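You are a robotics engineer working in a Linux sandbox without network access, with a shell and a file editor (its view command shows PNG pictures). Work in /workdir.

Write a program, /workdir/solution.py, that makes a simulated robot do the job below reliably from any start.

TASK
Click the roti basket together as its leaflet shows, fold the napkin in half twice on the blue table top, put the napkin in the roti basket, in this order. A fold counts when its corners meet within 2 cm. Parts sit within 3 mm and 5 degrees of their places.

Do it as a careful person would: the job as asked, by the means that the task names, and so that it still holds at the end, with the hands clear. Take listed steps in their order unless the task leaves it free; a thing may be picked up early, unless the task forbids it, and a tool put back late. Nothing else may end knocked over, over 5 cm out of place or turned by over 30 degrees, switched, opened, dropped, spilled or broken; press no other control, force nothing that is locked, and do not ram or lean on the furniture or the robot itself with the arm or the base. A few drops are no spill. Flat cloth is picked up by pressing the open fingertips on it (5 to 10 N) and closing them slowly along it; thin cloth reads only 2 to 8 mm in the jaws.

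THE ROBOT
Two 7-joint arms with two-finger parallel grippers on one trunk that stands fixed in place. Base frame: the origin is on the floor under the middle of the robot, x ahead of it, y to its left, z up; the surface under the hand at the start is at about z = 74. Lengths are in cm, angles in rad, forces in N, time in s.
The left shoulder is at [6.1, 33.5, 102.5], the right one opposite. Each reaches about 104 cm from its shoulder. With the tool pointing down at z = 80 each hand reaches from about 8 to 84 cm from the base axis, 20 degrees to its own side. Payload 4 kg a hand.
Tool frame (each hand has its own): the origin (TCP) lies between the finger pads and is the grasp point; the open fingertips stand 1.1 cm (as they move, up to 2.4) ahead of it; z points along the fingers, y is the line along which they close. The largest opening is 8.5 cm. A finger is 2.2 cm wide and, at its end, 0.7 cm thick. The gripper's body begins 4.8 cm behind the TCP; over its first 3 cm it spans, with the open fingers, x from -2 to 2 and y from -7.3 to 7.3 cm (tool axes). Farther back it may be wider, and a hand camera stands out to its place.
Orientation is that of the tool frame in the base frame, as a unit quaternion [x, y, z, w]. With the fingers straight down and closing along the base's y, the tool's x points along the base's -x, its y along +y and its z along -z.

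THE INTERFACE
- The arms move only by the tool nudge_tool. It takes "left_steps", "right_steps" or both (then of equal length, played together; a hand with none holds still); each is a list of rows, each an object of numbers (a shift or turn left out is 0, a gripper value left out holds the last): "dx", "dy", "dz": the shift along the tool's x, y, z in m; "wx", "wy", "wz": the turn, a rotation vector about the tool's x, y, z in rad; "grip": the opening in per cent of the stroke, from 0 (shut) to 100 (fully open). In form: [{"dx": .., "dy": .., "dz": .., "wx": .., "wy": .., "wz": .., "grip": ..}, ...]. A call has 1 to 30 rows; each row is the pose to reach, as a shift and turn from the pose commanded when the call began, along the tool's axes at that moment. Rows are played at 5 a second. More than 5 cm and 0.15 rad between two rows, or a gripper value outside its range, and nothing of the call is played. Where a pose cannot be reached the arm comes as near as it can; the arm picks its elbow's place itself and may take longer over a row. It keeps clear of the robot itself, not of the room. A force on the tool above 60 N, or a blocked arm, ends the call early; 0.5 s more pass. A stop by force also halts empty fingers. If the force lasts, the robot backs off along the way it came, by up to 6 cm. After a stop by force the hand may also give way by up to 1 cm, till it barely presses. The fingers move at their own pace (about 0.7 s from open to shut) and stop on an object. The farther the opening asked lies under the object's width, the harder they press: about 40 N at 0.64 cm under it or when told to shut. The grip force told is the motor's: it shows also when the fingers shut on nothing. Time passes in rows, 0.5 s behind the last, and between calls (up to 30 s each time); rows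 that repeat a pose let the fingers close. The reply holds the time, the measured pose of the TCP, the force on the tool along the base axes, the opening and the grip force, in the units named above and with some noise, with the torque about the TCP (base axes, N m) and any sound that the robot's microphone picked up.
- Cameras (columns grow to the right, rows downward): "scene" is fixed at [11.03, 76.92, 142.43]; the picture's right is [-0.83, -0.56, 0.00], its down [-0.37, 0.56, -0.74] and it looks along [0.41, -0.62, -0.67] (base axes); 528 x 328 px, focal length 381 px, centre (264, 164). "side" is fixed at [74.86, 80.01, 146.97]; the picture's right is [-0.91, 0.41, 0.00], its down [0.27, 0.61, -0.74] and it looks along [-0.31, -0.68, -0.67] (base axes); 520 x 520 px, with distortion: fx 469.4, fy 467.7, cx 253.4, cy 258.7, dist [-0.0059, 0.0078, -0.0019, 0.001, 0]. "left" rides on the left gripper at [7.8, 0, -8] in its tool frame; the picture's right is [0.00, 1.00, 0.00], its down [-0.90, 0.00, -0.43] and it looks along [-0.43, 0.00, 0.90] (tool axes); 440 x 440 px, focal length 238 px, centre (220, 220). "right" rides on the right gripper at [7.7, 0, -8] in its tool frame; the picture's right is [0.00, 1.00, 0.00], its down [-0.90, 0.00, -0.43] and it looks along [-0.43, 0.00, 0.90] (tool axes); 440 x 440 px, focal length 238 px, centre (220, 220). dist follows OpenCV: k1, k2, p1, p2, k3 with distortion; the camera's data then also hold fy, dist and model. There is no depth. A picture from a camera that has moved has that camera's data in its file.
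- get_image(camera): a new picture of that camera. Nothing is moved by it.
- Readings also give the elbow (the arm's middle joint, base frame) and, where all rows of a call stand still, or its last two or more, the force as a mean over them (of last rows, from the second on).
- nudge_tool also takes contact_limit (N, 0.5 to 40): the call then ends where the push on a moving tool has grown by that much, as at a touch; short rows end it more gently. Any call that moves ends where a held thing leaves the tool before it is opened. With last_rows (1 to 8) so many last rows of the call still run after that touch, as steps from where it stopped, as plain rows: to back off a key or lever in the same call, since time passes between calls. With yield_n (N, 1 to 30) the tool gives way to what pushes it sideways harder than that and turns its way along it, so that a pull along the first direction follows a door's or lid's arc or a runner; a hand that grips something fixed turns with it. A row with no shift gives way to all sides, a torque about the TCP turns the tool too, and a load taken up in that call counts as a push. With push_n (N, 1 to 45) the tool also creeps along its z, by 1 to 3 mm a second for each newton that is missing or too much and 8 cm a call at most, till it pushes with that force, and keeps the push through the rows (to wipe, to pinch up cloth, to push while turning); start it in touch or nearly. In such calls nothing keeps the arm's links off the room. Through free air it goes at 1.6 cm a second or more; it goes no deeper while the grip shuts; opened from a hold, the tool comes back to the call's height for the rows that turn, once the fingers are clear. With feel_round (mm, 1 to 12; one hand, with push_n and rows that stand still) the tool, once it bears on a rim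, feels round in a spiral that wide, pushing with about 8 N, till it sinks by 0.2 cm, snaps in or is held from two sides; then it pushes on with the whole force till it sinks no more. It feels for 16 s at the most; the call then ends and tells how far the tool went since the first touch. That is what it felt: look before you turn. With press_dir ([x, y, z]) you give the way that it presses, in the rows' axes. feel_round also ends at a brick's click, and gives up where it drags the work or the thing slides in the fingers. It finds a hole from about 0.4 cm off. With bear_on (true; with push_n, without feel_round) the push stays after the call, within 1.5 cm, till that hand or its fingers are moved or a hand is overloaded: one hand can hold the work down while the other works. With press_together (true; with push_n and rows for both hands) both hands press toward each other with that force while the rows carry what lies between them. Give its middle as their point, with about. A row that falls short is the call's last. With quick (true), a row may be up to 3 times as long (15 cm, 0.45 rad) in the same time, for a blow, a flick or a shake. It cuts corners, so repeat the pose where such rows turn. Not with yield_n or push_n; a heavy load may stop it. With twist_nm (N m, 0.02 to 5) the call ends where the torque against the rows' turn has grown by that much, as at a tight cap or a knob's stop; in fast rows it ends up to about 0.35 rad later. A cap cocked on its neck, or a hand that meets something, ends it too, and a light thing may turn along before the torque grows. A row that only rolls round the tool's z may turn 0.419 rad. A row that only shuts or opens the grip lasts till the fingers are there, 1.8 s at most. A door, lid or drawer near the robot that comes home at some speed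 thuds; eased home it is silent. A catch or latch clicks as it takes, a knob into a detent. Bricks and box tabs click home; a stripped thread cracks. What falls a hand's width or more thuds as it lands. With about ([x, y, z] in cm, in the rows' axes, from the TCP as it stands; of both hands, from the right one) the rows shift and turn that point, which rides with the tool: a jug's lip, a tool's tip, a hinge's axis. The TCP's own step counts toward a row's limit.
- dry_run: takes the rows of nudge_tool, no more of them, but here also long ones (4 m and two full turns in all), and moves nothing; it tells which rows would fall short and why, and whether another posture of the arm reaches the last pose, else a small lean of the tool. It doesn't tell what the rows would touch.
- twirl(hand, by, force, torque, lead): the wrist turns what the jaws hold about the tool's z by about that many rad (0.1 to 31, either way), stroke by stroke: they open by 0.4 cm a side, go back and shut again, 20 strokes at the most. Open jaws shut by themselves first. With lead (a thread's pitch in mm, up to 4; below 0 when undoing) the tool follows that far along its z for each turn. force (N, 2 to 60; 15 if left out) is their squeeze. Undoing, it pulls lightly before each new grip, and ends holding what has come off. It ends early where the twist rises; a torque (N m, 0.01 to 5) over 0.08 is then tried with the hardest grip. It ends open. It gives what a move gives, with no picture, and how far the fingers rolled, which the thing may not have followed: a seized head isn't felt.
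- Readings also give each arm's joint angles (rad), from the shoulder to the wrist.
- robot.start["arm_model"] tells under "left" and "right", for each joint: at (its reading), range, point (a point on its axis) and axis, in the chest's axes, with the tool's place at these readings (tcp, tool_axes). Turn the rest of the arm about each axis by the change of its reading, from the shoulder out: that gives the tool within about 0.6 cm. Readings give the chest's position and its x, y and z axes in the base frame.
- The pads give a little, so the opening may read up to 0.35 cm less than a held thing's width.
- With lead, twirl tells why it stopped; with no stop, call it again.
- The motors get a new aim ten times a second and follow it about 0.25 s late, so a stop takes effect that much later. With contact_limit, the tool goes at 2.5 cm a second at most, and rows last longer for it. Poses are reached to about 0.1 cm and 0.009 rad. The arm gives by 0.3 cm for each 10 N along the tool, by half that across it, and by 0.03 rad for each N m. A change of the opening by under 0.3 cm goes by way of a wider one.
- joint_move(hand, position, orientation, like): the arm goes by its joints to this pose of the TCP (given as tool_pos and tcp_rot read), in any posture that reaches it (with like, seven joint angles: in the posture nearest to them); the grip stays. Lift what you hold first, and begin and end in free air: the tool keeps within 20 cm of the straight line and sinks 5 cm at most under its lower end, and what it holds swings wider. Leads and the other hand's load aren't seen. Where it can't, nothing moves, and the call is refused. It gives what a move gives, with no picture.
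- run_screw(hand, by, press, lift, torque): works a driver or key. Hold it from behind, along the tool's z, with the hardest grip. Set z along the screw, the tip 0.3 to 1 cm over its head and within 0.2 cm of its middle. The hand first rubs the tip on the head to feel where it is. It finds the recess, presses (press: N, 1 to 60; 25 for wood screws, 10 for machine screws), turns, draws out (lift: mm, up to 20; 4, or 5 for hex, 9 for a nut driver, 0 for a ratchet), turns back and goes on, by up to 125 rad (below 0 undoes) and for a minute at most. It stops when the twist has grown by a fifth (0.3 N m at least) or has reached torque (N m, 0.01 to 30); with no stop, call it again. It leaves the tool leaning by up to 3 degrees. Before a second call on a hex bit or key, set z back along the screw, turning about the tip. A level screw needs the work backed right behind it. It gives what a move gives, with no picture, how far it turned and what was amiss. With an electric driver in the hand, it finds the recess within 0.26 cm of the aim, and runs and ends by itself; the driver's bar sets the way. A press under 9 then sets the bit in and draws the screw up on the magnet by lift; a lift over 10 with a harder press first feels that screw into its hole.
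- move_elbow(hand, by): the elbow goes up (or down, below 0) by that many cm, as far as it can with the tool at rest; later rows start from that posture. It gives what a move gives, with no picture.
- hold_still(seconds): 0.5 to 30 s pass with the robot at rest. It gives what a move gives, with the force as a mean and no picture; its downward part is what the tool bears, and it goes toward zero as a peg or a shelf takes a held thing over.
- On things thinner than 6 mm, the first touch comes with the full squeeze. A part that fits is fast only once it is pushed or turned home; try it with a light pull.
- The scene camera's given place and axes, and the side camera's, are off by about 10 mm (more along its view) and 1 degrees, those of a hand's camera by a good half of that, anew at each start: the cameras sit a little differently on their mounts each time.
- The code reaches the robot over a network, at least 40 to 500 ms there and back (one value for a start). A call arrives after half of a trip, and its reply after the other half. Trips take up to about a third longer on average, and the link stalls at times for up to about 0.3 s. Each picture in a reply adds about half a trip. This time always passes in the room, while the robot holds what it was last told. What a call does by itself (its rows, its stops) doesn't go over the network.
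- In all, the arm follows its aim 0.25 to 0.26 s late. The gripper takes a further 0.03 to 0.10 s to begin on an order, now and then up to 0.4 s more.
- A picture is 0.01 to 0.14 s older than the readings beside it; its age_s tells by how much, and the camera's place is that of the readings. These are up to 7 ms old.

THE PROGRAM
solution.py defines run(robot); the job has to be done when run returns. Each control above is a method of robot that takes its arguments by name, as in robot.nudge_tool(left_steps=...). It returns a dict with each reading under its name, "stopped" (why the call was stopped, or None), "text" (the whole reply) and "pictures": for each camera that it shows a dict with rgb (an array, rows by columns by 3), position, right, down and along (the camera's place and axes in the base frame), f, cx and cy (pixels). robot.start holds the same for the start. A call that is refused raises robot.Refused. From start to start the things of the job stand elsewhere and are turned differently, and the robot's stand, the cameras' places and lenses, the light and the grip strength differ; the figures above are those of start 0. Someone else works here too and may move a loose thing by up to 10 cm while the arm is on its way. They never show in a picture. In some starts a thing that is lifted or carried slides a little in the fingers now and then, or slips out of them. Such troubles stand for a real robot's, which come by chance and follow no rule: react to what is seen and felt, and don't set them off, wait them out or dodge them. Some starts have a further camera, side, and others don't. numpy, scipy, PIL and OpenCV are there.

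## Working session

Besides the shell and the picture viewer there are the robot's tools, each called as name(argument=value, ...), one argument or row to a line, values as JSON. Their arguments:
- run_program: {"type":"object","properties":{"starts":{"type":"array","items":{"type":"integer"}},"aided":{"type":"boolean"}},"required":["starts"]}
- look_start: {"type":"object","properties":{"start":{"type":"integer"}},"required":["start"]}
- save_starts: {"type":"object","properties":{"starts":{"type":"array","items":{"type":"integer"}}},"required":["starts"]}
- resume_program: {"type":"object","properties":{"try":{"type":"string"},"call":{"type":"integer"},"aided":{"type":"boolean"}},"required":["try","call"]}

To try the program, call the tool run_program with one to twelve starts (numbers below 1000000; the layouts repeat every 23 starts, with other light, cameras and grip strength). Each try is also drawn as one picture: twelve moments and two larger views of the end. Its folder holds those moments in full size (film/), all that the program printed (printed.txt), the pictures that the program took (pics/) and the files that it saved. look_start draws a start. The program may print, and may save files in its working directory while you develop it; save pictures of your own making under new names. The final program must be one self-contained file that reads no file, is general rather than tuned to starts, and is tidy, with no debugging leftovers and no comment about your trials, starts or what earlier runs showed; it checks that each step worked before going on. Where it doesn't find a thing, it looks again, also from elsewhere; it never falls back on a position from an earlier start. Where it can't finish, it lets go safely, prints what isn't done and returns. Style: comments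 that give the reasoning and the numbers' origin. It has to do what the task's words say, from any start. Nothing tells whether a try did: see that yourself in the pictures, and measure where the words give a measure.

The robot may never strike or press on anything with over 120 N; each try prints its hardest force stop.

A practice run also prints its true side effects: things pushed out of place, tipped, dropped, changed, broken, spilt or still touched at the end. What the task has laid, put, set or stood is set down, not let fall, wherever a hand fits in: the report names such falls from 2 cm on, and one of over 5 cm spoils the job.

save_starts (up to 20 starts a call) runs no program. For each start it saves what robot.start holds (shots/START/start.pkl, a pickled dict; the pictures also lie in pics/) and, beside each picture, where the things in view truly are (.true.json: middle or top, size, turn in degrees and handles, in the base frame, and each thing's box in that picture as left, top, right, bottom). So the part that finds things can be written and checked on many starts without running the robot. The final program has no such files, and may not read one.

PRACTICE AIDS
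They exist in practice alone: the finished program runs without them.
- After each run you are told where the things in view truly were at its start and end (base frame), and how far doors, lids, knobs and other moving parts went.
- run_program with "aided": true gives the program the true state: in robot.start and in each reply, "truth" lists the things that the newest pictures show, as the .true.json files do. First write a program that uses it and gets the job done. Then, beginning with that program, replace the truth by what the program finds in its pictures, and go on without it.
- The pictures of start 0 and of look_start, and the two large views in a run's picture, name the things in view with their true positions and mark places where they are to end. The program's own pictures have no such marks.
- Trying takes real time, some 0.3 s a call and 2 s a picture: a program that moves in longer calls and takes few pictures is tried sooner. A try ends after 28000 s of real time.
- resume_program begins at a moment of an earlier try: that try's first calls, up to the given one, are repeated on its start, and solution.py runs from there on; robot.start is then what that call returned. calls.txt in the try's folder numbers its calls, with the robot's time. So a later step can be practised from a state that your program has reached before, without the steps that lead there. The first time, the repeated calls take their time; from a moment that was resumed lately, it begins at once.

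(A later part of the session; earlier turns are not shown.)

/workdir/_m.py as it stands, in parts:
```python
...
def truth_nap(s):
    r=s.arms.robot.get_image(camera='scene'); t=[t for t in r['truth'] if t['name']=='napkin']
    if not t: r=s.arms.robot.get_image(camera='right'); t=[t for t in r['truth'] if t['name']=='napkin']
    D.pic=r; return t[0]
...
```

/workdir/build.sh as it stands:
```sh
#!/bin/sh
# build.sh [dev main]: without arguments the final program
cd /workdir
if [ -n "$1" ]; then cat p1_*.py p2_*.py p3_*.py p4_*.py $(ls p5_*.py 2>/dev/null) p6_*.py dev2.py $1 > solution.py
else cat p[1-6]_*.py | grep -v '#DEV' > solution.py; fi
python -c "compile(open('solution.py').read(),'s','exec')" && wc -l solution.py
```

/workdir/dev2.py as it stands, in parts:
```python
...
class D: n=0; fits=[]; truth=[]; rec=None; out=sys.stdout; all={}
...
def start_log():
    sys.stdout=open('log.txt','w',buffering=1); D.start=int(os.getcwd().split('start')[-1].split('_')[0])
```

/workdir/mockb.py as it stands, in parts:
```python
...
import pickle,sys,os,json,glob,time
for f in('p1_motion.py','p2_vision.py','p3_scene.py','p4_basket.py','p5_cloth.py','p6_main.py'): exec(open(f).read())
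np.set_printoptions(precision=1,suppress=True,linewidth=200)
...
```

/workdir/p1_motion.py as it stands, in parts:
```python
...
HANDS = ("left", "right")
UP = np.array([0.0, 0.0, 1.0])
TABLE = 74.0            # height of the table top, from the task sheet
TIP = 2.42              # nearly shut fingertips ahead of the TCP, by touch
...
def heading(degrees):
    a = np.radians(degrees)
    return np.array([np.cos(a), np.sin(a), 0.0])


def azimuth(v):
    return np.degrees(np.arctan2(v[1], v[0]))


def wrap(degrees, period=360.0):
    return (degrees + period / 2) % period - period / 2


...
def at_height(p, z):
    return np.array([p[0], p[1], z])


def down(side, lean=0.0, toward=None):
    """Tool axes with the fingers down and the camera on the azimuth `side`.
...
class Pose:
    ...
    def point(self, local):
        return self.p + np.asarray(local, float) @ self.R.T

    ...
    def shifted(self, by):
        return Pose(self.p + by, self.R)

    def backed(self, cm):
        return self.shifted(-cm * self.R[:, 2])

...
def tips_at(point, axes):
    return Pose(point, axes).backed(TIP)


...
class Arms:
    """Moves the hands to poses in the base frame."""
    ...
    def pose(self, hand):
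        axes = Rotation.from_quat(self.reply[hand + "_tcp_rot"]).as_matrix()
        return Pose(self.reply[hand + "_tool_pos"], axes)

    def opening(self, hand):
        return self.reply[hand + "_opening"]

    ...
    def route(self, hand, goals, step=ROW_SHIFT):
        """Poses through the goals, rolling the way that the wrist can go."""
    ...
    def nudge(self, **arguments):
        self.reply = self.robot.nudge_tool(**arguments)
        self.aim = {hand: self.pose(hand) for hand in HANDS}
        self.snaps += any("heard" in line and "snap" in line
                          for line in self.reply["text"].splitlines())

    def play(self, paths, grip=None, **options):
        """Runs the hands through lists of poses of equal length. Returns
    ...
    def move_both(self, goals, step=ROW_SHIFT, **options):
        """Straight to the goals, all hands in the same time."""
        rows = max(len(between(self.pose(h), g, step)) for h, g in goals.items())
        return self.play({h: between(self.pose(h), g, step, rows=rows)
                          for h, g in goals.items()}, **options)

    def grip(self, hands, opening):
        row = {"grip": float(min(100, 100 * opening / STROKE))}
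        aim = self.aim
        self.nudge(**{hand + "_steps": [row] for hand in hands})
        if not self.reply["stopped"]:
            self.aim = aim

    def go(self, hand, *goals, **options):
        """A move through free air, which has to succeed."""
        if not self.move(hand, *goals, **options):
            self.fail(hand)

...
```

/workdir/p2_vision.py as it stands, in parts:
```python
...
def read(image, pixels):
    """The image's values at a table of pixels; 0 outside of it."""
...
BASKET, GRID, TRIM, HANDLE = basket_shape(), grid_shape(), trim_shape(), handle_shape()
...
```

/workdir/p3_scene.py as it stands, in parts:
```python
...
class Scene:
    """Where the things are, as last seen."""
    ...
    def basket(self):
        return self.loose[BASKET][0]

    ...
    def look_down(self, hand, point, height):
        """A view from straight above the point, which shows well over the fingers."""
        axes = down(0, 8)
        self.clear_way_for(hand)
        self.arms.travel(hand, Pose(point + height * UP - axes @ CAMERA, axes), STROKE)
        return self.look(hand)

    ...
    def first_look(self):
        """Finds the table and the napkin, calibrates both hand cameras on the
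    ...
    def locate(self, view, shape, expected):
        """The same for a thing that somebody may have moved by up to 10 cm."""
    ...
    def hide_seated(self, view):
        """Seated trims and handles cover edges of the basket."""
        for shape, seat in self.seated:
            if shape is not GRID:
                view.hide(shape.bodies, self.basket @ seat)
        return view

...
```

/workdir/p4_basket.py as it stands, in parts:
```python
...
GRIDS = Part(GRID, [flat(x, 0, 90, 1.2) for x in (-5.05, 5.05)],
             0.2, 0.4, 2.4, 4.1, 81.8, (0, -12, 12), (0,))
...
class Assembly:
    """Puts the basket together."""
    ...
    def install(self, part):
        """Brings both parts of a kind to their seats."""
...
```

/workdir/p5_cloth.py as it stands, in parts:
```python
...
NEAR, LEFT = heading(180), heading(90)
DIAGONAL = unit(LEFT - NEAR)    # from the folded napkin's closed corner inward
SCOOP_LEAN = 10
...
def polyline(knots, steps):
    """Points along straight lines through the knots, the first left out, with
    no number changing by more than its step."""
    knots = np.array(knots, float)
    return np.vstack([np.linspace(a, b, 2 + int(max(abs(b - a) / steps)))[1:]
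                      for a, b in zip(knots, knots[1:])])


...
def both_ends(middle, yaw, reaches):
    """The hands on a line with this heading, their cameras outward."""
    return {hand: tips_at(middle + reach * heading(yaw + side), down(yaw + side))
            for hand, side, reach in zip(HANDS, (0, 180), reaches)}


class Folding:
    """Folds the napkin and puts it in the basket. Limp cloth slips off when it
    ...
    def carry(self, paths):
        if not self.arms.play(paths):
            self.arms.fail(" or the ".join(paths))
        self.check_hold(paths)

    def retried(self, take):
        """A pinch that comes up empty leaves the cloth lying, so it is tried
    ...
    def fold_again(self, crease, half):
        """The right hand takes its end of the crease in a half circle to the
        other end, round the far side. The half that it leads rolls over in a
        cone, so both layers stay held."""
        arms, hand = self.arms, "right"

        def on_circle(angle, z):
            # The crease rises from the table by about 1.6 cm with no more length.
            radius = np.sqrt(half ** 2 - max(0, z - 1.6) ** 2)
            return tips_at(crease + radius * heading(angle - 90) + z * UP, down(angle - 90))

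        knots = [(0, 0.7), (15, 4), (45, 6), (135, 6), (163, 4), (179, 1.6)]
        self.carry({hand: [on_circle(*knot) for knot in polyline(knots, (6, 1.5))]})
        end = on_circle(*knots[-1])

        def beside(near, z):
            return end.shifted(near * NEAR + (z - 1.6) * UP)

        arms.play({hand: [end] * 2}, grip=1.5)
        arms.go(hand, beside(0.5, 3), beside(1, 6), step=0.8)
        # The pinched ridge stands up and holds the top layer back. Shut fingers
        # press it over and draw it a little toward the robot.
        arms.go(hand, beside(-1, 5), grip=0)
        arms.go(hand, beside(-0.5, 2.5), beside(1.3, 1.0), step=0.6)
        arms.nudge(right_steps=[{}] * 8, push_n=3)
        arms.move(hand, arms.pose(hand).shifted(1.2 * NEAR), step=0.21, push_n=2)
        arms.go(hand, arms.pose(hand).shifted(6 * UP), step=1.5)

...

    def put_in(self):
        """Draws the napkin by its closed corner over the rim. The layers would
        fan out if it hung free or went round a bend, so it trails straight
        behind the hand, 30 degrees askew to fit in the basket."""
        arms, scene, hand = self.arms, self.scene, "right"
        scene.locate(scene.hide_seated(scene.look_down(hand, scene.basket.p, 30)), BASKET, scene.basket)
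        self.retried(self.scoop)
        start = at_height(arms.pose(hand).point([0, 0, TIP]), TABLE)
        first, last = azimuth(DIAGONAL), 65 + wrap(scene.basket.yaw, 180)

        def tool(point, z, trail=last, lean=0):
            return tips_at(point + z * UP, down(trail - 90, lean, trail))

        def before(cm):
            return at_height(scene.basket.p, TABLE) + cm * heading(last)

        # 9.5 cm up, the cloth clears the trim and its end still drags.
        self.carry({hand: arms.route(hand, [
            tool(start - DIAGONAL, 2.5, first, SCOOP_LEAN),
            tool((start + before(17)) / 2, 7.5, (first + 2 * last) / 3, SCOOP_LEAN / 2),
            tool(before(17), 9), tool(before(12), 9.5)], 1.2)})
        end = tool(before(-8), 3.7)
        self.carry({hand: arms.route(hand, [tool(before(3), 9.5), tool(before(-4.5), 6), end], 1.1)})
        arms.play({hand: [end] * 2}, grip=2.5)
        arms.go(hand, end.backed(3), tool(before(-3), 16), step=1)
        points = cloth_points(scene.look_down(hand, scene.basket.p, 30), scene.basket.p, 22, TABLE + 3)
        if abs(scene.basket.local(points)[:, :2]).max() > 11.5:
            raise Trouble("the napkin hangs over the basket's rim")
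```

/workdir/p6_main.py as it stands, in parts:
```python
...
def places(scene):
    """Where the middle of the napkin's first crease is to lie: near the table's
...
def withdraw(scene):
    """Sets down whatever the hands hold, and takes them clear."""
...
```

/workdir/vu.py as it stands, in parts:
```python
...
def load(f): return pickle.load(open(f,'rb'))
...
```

```bash
cd /workdir; python - <<'E'
import re
s=open('p5_cloth.py').read()
i=s.index('    def put_in(self):')
s=s[:i]+'''    def put_in(self):
        """Draws the napkin by its closed corner over the rim. The layers would
        fan out if it hung free or went round a bend, so it trails straight
        behind the hand. It comes in askew to fit in the basket, with the side
        of the first crease ahead, on which the rim can't catch a layer."""
        arms, scene, hand = self.arms, self.scene, "right"
        scene.locate(scene.hide_seated(scene.look_down(hand, scene.basket.p, 30)), BASKET, scene.basket)
        self.retried(self.scoop)
        start = at_height(arms.pose(hand).point([0, 0, TIP]), TABLE)
        first, last = azimuth(DIAGONAL), 58 + wrap(scene.basket.yaw, 180)

        def tool(point, z, trail=last, lean=0):
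            return tips_at(point + z * UP, down(trail - 90, lean, trail))

        def before(cm):
            return at_height(scene.basket.p, TABLE) + cm * heading(last) + 0.5 * heading(last + 90)

        # 11 cm up, the cloth clears the trim and its end still drags.
        self.carry({hand: arms.route(hand, [
            tool(start - DIAGONAL, 2.5, first, SCOOP_LEAN),
            tool((start + before(18)) / 2, 8, (first + 2 * last) / 3, SCOOP_LEAN / 2),
            tool(before(18), 11)], 1.2)})
        end = tool(before(-7.2), 3.7)
        for goals in ([tool(before(4), 11)], [tool(before(-3.7), 6.3), end]):
            self.carry({hand: arms.route(hand, goals, 1.1)})
        arms.play({hand: [end] * 2}, grip=2.5)
        arms.go(hand, end.backed(3), tool(before(-3), 16), step=1)
        scene.look_down(hand, scene.basket.p, 30)
'''
s=s.replace('(163, 4), (179, 1.6)','(163, 4), (178.5, 1.6)')
open('p5_cloth.py','w').write(s)
E
grep -h -A14 "== napkin" runs/049_start16/log.txt | cut -c1-260; ls runs | grep -E "start16$"; cat t51.py; cat S; cat L
```

```text
== napkin [53.82 -2.48 74.1 ] [55.21  8.47 74.1 ] [ 52.69 -14.64  74.1 ] err [-0.01 -0.03 -0.03] [ 0.11 -4.13  0.  ] [ 0.14  2.86 -0.05]
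NAP pinch 401.0 [[41.7, 14.2, 74.1], [39.3, -16.1, 74.1], [65.7, -18.9, 74.2], [68.2, 11.2, 74.1]] top 75.6 d [26.67 26.55 30.39 30.2  40.89 39.76] op [0.21, 0.19]
NAP carry 405.2 [[61.2, 21.4, 77.4], [63.0, -8.3, 78.2], [64.1, -9.5, 77.9], [63.7, 20.2, 77.6]] top 92.4 d [ 2.78  1.66 29.77 29.7  31.04 28.51] op [0.21, 0.19]
NAP carry 411.9 [[55.5, 20.7, 74.1], [52.8, -9.4, 74.1], [55.0, -9.6, 74.3], [55.0, 20.4, 74.2]] top 76.2 d [ 0.59  2.22 30.22 30.   30.3  29.88] op [0.21, 0.19]
NAP fold1 419.5 [[55.5, 20.2, 74.1], [52.5, -9.9, 74.1], [55.0, -10.1, 74.3], [55.0, 19.9, 74.2]] top 76.2 d [ 0.59  2.52 30.25 30.   30.3  29.9 ] op [8.51, 0.19]
NAP carry 427.6 [[55.2, 20.4, 74.1], [54.2, 19.6, 74.5], [54.1, 22.2, 74.1], [54.4, 20.3, 74.2]] top 76.9 d [0.81 2.63 1.34 1.93 2.11 0.79] op [8.51, 0.17]
NAP fold2 439.6 [[54.0, 21.1, 74.1], [52.9, 20.5, 74.5], [53.0, 22.8, 74.1], [53.2, 20.9, 74.2]] top 76.7 d [0.83 2.34 1.32 1.91 1.97 0.58] op [8.51, 0.04]
VAR {'H': 9.5, 'skew': -25}
ST flat   max 2.3 t [0.4 1.9 0.4] r [-1.2  0.5 -0.7] z [0.1 0.5 0.1 0.2] top 76.7 op 0.04 dir 45 mid [46.6 14.6]
   069 refine basket sup 0.68/0.66 moved 0.28 err [0.1  0.13 0.11] 0.2 tilt 0.1/0
NAP pinch 460.6 [[53.6, 21.8, 74.1], [52.4, 21.0, 74.5], [52.4, 23.2, 74.1], [52.8, 21.5, 74.2]] top 76.5 d [0.86 2.24 1.5  1.75 1.84 0.71] op [8.51, 0.26]
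TR     18 max 1.9 t [0.2 1.8 0.3] r [-1.3 -0.2 -0.8] z [0.1 0.4 0.1 0.2] az 96 L 14.2
TR     11 max 2.1 t [0.5 2.1 0.3] r [-1.4 -0.4 -0.9] z [0.1 0.4 0.1 0.2] az 98 L 15.3
TR      6 max 2.4 t [0.7 2.2 0.2] r [-1.5 -0.8 -0.8] z [0.1 0.3 0.1 0.2] az 98 L 16.7
TR      0 max 3.0 t [1.7 2.5 0.7] r [-1.  -1.4 -0.4] z [5.1 5.  6.  4.8] az 98 L 11.9
036_start16
038_start16
039_start16
041_start16
042_start16
047_start16
048_start16
049_start16
import glob,re,numpy as np
np.set_printoptions(precision=1,suppress=True,linewidth=220)
for r in('038','047','048','049'):
  for f in sorted(glob.glob(f'runs/{r}_start*/log.txt'),key=lambda f:int(f.split('start')[1].split('/')[0])):
    L=open(f).read().splitlines(); g=lambda tag:[np.array(eval(re.search(r'\[\[.*?\]\]',l).group())) for l in L if l.startswith('NAP '+tag)]
    f1,f2,p=g('fold1'),g('fold2'),g('pinch')
    if not f2: continue
    a,b=f1[0],f2[0]; t=np.array([-1,1,0])/2**.5; rr=np.array([1,1,0])/2**.5
    ops=[l.split('op')[-1] for l in L if l.startswith('NAP pinch')][0]
    top=[l.split('top')[1].split()[0] for l in L if l.startswith('NAP pinch')][0]
    print(r,f.split('start')[1].split('/')[0].rjust(2),'f1 D-A',(a[3]-a[0])[:2],'C-B',(a[2]-a[1])[:2],'B-A',(a[1]-a[0])[:2],'| A moved',(b[0]-a[0])[:2],'t',(b[1:]-b[0])@t,'r',(b[1:]-b[0])@rr,'max %.1f'%max(np.linalg.norm(x-y) for x in b for y in b),top,ops)
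#!/bin/sh
# S RUN [starts]: cloth summary
r=$1; shift; [ -z "$1" ] && set -- $(ls -d runs/${r}_start* | sed 's/.*start//' | sort -n)
for s in "$@"; do echo "# $s $(grep -h '^VAR' runs/${r}_start$s/log.txt | tr -d "'{}") $(grep -h '^NAP pinch' runs/${r}_start$s/log.txt | head -1 | sed 's/.*top/top/; s/\(d \[[ 0-9.]\{11\}\).*op/\1] op/')"; grep -h '^FAIL\|^ST\|^TR\|looking again' runs/${r}_start$s/log.txt | sed 's/ z \[.*\] / /; s/ op .*//; s/  */ /g' | cut -c1-100; done
#!/bin/sh
r=$1; shift
for s in "$@"; do echo "#### $s"; sed 's/np.float64//g; s/stopped in row/S/; s/ \[\]$//' runs/${r}_start$s/log.txt | grep -v '^  File\|^    [a-z~^]\|^Trace' | cut -c1-${W:-170}; done
```

```bash
cd /workdir; cat vu.py; cat mont.py
```

```text
# offline prelude for pkl files of dev2.py
import itertools,glob,pickle,sys,time,os
for f in('p1_motion.py','p2_vision.py','p3_scene.py','p4_basket.py'): exec(open(f).read())
np.set_printoptions(precision=2,suppress=True,linewidth=200)
from mont import montage
def load(f): return pickle.load(open(f,'rb'))
SH={s.name:s for s in(BASKET,GRID,TRIM,HANDLE,HOLDER,NAPKIN,LEAFLET)}
NAME={'basket':'roti basket','grid':'steam grid','trim':'rim trim','handle':'basket handle'}
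def tpose(t):
    n=t['name']; x,y,z=t['centre']
    dy,dz={'steam grid':(90,-0.05),'rim trim':(0,0.65),'basket handle':(90,2.05),'roti basket':(0,-2.25)}[n]
    return flat(x,y,t['yaw']+dy,z+dz)
def tru(d,name): return [t for t in d['truth'] if t['name']==name and 'centre' in t]
def tool_of(d): h=d['cam']; return Pose(d['last'][h+'_tool_pos'],Rotation.from_quat(d['last'][h+'_tcp_rot']).as_matrix())
def mk(d): return View(d['pic'],Pose(*d['mount']),tool_of(d),d['last'][d['cam']+'_opening'])
def V(r,s,n):
    f=sorted(glob.glob(f'runs/{r:03d}_start{s}/{n:03d}_*.pkl' if isinstance(n,int) else f'runs/{r:03d}_start{s}/*{n}*.pkl'))[0]; d=load(f); return mk(d),d
def nums(P): return np.r_[P.p,np.degrees(Rotation.from_matrix(P.R).as_rotvec())]
def err(P,T): e=T.inverse()@P; return np.r_[e.p,wrap(e.yaw,180)]
def big(v,z=2): return cv2.resize(v.rgb[...,::-1].astype(np.uint8),None,fx=z,fy=z,interpolation=cv2.INTER_CUBIC)
def overlay(v,z=2,crop=None,im=None):
    im=big(v,z) if im is None else im; px,out,off,w,g,_=v.last
    for p,o,f,ww,gg in zip(px,out,off,w,g):
        q=(p+(f+gg)*o+.5)*z-.5; cv2.circle(im,tuple(int(x) for x in np.round(q)),1,(0,200,0) if ww>.5 and abs(gg)<1 else (255,0,255) if ww>.5 else (0,255,255),-1)
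    return im if crop is None else im[crop[1]*z:crop[3]*z,crop[0]*z:crop[2]*z]
class FA:
    pass
def scene_of(d):
    s=Scene(FA()); s.near_edge,s.right_end=d['bounds']
    for n,v in d['loose'].items(): s.loose[SH[n]]=[Pose(*x) for x in v]
    s.seated=[(SH[n],Pose(*x)) for n,x in d['seated']]
    return s
def heldpose(r,s,n):
    for f in sorted(glob.glob(f'runs/{r:03d}_start{s}/*_insert_*.pkl'))[::-1]:
        if int(os.path.basename(f)[:3])<=n and "held" in load(f):
            h=load(f)['held']; return SH[h[0]],Pose(*h[2])
import sys, cv2, numpy as np
def montage(files, out, cols, scale=1.0):
    ims=[cv2.imread(f) if isinstance(f,str) else f for f in files]
    ims=[i for i in ims if i is not None]
    if scale!=1: ims=[cv2.resize(i,None,fx=scale,fy=scale,interpolation=cv2.INTER_CUBIC) for i in ims]
    h=max(i.shape[0] for i in ims); w=max(i.shape[1] for i in ims)
    rows=(len(ims)+cols-1)//cols
    M=np.zeros((rows*h,cols*w,3),np.uint8)
    for k,i in enumerate(ims):
        M[k//cols*h:k//cols*h+i.shape[0],k%cols*w:k%cols*w+i.shape[1]]=i
    cv2.imwrite(out,M)
if __name__=='__main__':
    montage(sys.argv[4:],sys.argv[1],int(sys.argv[2]),float(sys.argv[3]))
```

```bash
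cd /workdir; python - <<'E'
import json,glob
for f in sorted(glob.glob('shots/16/pics/*scene.true.json')):
    T=json.load(open(f)); T=T if isinstance(T,list) else T.get('things') or T
    for t in T: print({k:v for k,v in t.items() if k in('name','centre','yaw','corners')})
E
for r in 038 047 048 049; do grep -h -A4 "== napkin" runs/${r}_start16/log.txt | cut -c1-200; done; ls runs/049_start16 | tail -40 | tr '\n' ' '
```

```text
{'name': 'roti basket', 'centre': [56.0, -35.2, 76.2], 'yaw': -90.0}
{'name': 'steam grid', 'centre': [49.5, 22.1, 74.8], 'yaw': -84.0}
{'name': 'steam grid', 'centre': [51.3, 41.0, 74.8], 'yaw': -135.0}
{'name': 'basket handle', 'centre': [68.0, 33.8, 77.2], 'yaw': -90.0}
{'name': 'rim trim', 'centre': [42.8, -43.3, 74.6], 'yaw': 87.0}
{'name': 'basket handle', 'centre': [68.0, 26.8, 77.2], 'yaw': -90.0}
{'name': 'rim trim', 'centre': [85.1, -36.2, 74.6], 'yaw': -23.0}
{'name': 'napkin', 'centre': [54.3, -2.8, 74.0], 'corners': [[37.5, -15.9, 74.1], [67.6, -19.1, 74.2], [70.2, 11.0, 74.1], [40.0, 14.2, 74.1]]}
{'name': 'blue table top', 'yaw': -90.0}
{'name': 'roti basket', 'yaw': -90.0}
== napkin [55.14 12.54 74.1 ] [ 52.39 -17.51  74.1 ] err [ 0.04 -0.06  0.  ] [-0.16 -0.01 -0.05]
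NAP pinch 396.1 [[41.6, 14.0, 74.1], [39.4, -16.3, 74.1], [65.9, -18.8, 74.2], [68.1, 11.4, 74.1]] top 75.5 d [26.63 26.62 30.38 30.28 40.82 39.89] op [0.22, 0.21]
NAP carry 400.5 [[62.7, 21.8, 78.1], [62.2, -8.4, 76.9], [63.0, -9.4, 76.9], [63.0, 20.8, 77.2]] top 92.0 d [ 1.38  1.28 30.23 30.2  31.22 29.21] op [0.19, 0.21]
NAP carry 407.1 [[52.3, 22.4, 74.1], [55.3, -7.8, 74.1], [55.6, -9.1, 74.3], [54.9, 21.2, 74.1]] top 76.0 d [ 2.86  1.35 30.35 30.31 31.67 29.  ] op [0.24, 0.21]
NAP fold1 414.8 [[52.6, 22.2, 74.1], [55.3, -7.9, 74.1], [55.6, -9.2, 74.3], [55.2, 20.9, 74.1]] top 76.3 d [ 2.91  1.35 30.22 30.1  31.54 28.8 ] op [8.51, 0.21]
== napkin [53.82 -2.53 74.1 ] [55.18  8.36 74.1 ] [ 52.7  -14.66  74.1 ] err [-0.01 -0.08 -0.03] [ 0.08 -4.24  0.  ] [ 0.15  2.84 -0.05]
NAP pinch 402.7 [[41.9, 14.1, 74.1], [39.4, -16.1, 74.1], [65.9, -18.9, 74.2], [68.4, 11.3, 74.1]] top 75.5 d [26.65 26.65 30.3  30.3  40.8  39.9 ] op [0.21, 0.2]
NAP carry 407.1 [[62.5, 21.0, 77.1], [61.6, -9.3, 77.5], [62.2, -9.5, 77.3], [62.8, 19.7, 77.5]] top 92.4 d [ 1.39  0.66 30.32 29.21 30.5  29.02] op [0.21, 0.2]
NAP carry 413.6 [[55.4, 21.3, 74.1], [55.4, -9.0, 74.1], [55.7, -9.2, 74.2], [54.7, 20.9, 74.2]] top 76.2 d [ 0.81  0.37 30.3  30.12 30.5  29.91] op [0.21, 0.2]
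NAP fold1 421.5 [[55.4, 21.3, 74.1], [55.3, -9.0, 74.1], [55.7, -9.2, 74.3], [54.8, 20.9, 74.2]] top 76.1 d [ 0.73  0.49 30.3  30.11 30.5  29.9 ] op [8.52, 0.2]
== napkin [53.72 -2.53 74.1 ] [55.13  8.41 74.1 ] [ 52.69 -14.68  74.1 ] err [-0.1  -0.08 -0.03] [ 0.03 -4.19  0.  ] [ 0.14  2.82 -0.05]
NAP pinch 420.9 [[42.0, 14.6, 74.1], [39.2, -15.7, 74.1], [64.5, -19.0, 74.2], [68.4, 11.0, 74.1]] top 75.5 d [26.64 25.51 30.43 30.25 40.44 39.57] op [0.2, 0.21]
NAP carry 425.4 [[62.6, 20.8, 77.2], [61.2, -8.5, 79.2], [62.9, -9.6, 77.7], [63.7, 19.9, 77.7]] top 92.4 d [ 1.51  2.52 29.4  29.51 30.41 28.55] op [0.2, 0.21]
NAP carry 431.9 [[55.5, 20.5, 74.1], [52.3, -9.6, 74.1], [55.2, -9.5, 74.2], [54.8, 20.6, 74.2]] top 76.1 d [ 0.71  2.9  30.27 30.1  30.   30.3 ] op [0.2, 0.21]
NAP fold1 439.5 [[55.3, 20.5, 74.1], [52.2, -9.7, 74.1], [55.2, -9.6, 74.2], [54.7, 20.5, 74.2]] top 75.9 d [ 0.61  3.   30.36 30.1  30.1  30.3 ] op [8.5, 0.21]
== napkin [53.82 -2.48 74.1 ] [55.21  8.47 74.1 ] [ 52.69 -14.64  74.1 ] err [-0.01 -0.03 -0.03] [ 0.11 -4.13  0.  ] [ 0.14  2.86 -0.05]
NAP pinch 401.0 [[41.7, 14.2, 74.1], [39.3, -16.1, 74.1], [65.7, -18.9, 74.2], [68.2, 11.2, 74.1]] top 75.6 d [26.67 26.55 30.39 30.2  40.89 39.76] op [0.21, 0.19]
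NAP carry 405.2 [[61.2, 21.4, 77.4], [63.0, -8.3, 78.2], [64.1, -9.5, 77.9], [63.7, 20.2, 77.6]] top 92.4 d [ 2.78  1.66 29.77 29.7  31.04 28.51] op [0.21, 0.19]
NAP carry 411.9 [[55.5, 20.7, 74.1], [52.8, -9.4, 74.1], [55.0, -9.6, 74.3], [55.0, 20.4, 74.2]] top 76.2 d [ 0.59  2.22 30.22 30.   30.3  29.88] op [0.21, 0.19]
NAP fold1 419.5 [[55.5, 20.2, 74.1], [52.5, -9.9, 74.1], [55.0, -10.1, 74.3], [55.0, 19.9, 74.2]] top 76.2 d [ 0.59  2.52 30.25 30.   30.3  29.9 ] op [8.51, 0.19]
056_approach_l.pkl 056_approach_l.png 057_approach_l.pkl 057_approach_l.png 058_pick_l.pkl 058_pick_l.png 059_insert_l.pkl 059_insert_l.png 060_insert_l.pkl 060_insert_l.png 061_in_l.pkl 061_in_l.png 062_look_down_r.pkl 062_look_down_r.png 063_pinch.png 064_carry.png 065_carry.png 066_fold1.png 067_carry.png 068_fold2.png 069_look_down_r.pkl 069_look_down_r.png 070_look_down_r.pkl 070_look_down_r.png 071_pinch.png 072_tr.png 073_tr.png 074_tr.png 075_tr.png 076_tr.png 077_tr.png 078_look_down_r.pkl 078_look_down_r.png calls.txt film film.png log.txt pics printed.txt solution.py 
```

```bash
cd /workdir; cat > l8.py <<'E'
def st(F,tag,cams=()):
    t=truth_nap(F); c=np.array(t['own_corners']); r=F.arms.reply
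    print(f"ST {tag:6s} D-A",(c[3]-c[0]).round(1),'C-B',(c[2]-c[1]).round(1),'x',c[:,0].round(1),'Z',(c[:,2]-74).round(1),'Fy',r['left_wrist_force'][1],r['right_wrist_force'][1],[F.arms.opening(h) for h in HANDS])
    D.n+=1; cv2.imwrite(f"{D.n:03d}_{tag}_s.png",list(D.pic['pictures'].values())[0]['rgb'][...,::-1])
    for h in cams:
        p=F.arms.robot.get_image(camera=h)['pictures'][h]; cv2.imwrite(f"{D.n:03d}_{tag}_{h[0]}.png",p['rgb'][...,::-1])
def run(robot):
    start_log(); scene=Scene(Arms(robot)); A,F=Assembly(scene),Folding(scene); arms=scene.arms
    V=['base','tense','up'][(D.start//23)%3]; print('VAR',V)
    scene.first_look()
    try: A.install(GRIDS)
    except Exception as e: print('FAIL',e); withdraw(scene)
    crease=places(scene)[0]; middle,yaw,reaches=F.retried(F.take_middle); print('crease',crease,middle,yaw,reaches)
    hanging=at_height(crease-21*NEAR,middle[2]+17); low=(*crease[:2],middle[2]+0.6,90)
    def go(knots,steps,t0,t1=None):
        way=polyline(knots,steps); ts=np.linspace(t0,t0 if t1 is None else t1,len(way)); P=[both_ends(k[:3],k[3],reaches+t) for k,t in zip(way,ts)]
        if not arms.play({h:[p[h] for p in P] for h in HANDS}): print('STOP',arms.reply['stopped'])
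    T=0.15 if V=='tense' else -0.1
    risen=at_height(middle+(0.77 if V!='up' else 0)*(hanging-middle),hanging[2])
    go([(*middle,yaw),(*risen,90 if V!='up' else yaw),(*hanging,90)],(1.2,1.2,1.2,3),-0.1,T); arms.nudge(left_steps=[{}]*3,right_steps=[{}]*3); st(F,'hang1',HANDS)
    go([(*hanging,90),low],0.85,T); st(F,'lay1')
    for k,T2 in enumerate((T,0.15,0.35),2):
        go([low,(*hanging,90)],1.2,T,T2); T=T2; arms.nudge(left_steps=[{}]*3,right_steps=[{}]*3); st(F,f'hang{k}',HANDS if k==4 else ())
        go([(*hanging,90),low],0.85,T); st(F,f'lay{k}')
    arms.grip(HANDS,2.1); arms.move_both({h:arms.pose(h).shifted(3*NEAR+5*UP) for h in HANDS},1); st(F,'end')
E
cat lab.py l8.py > _m.py; sh build.sh _m.py
```

```text
1862 solution.py
```

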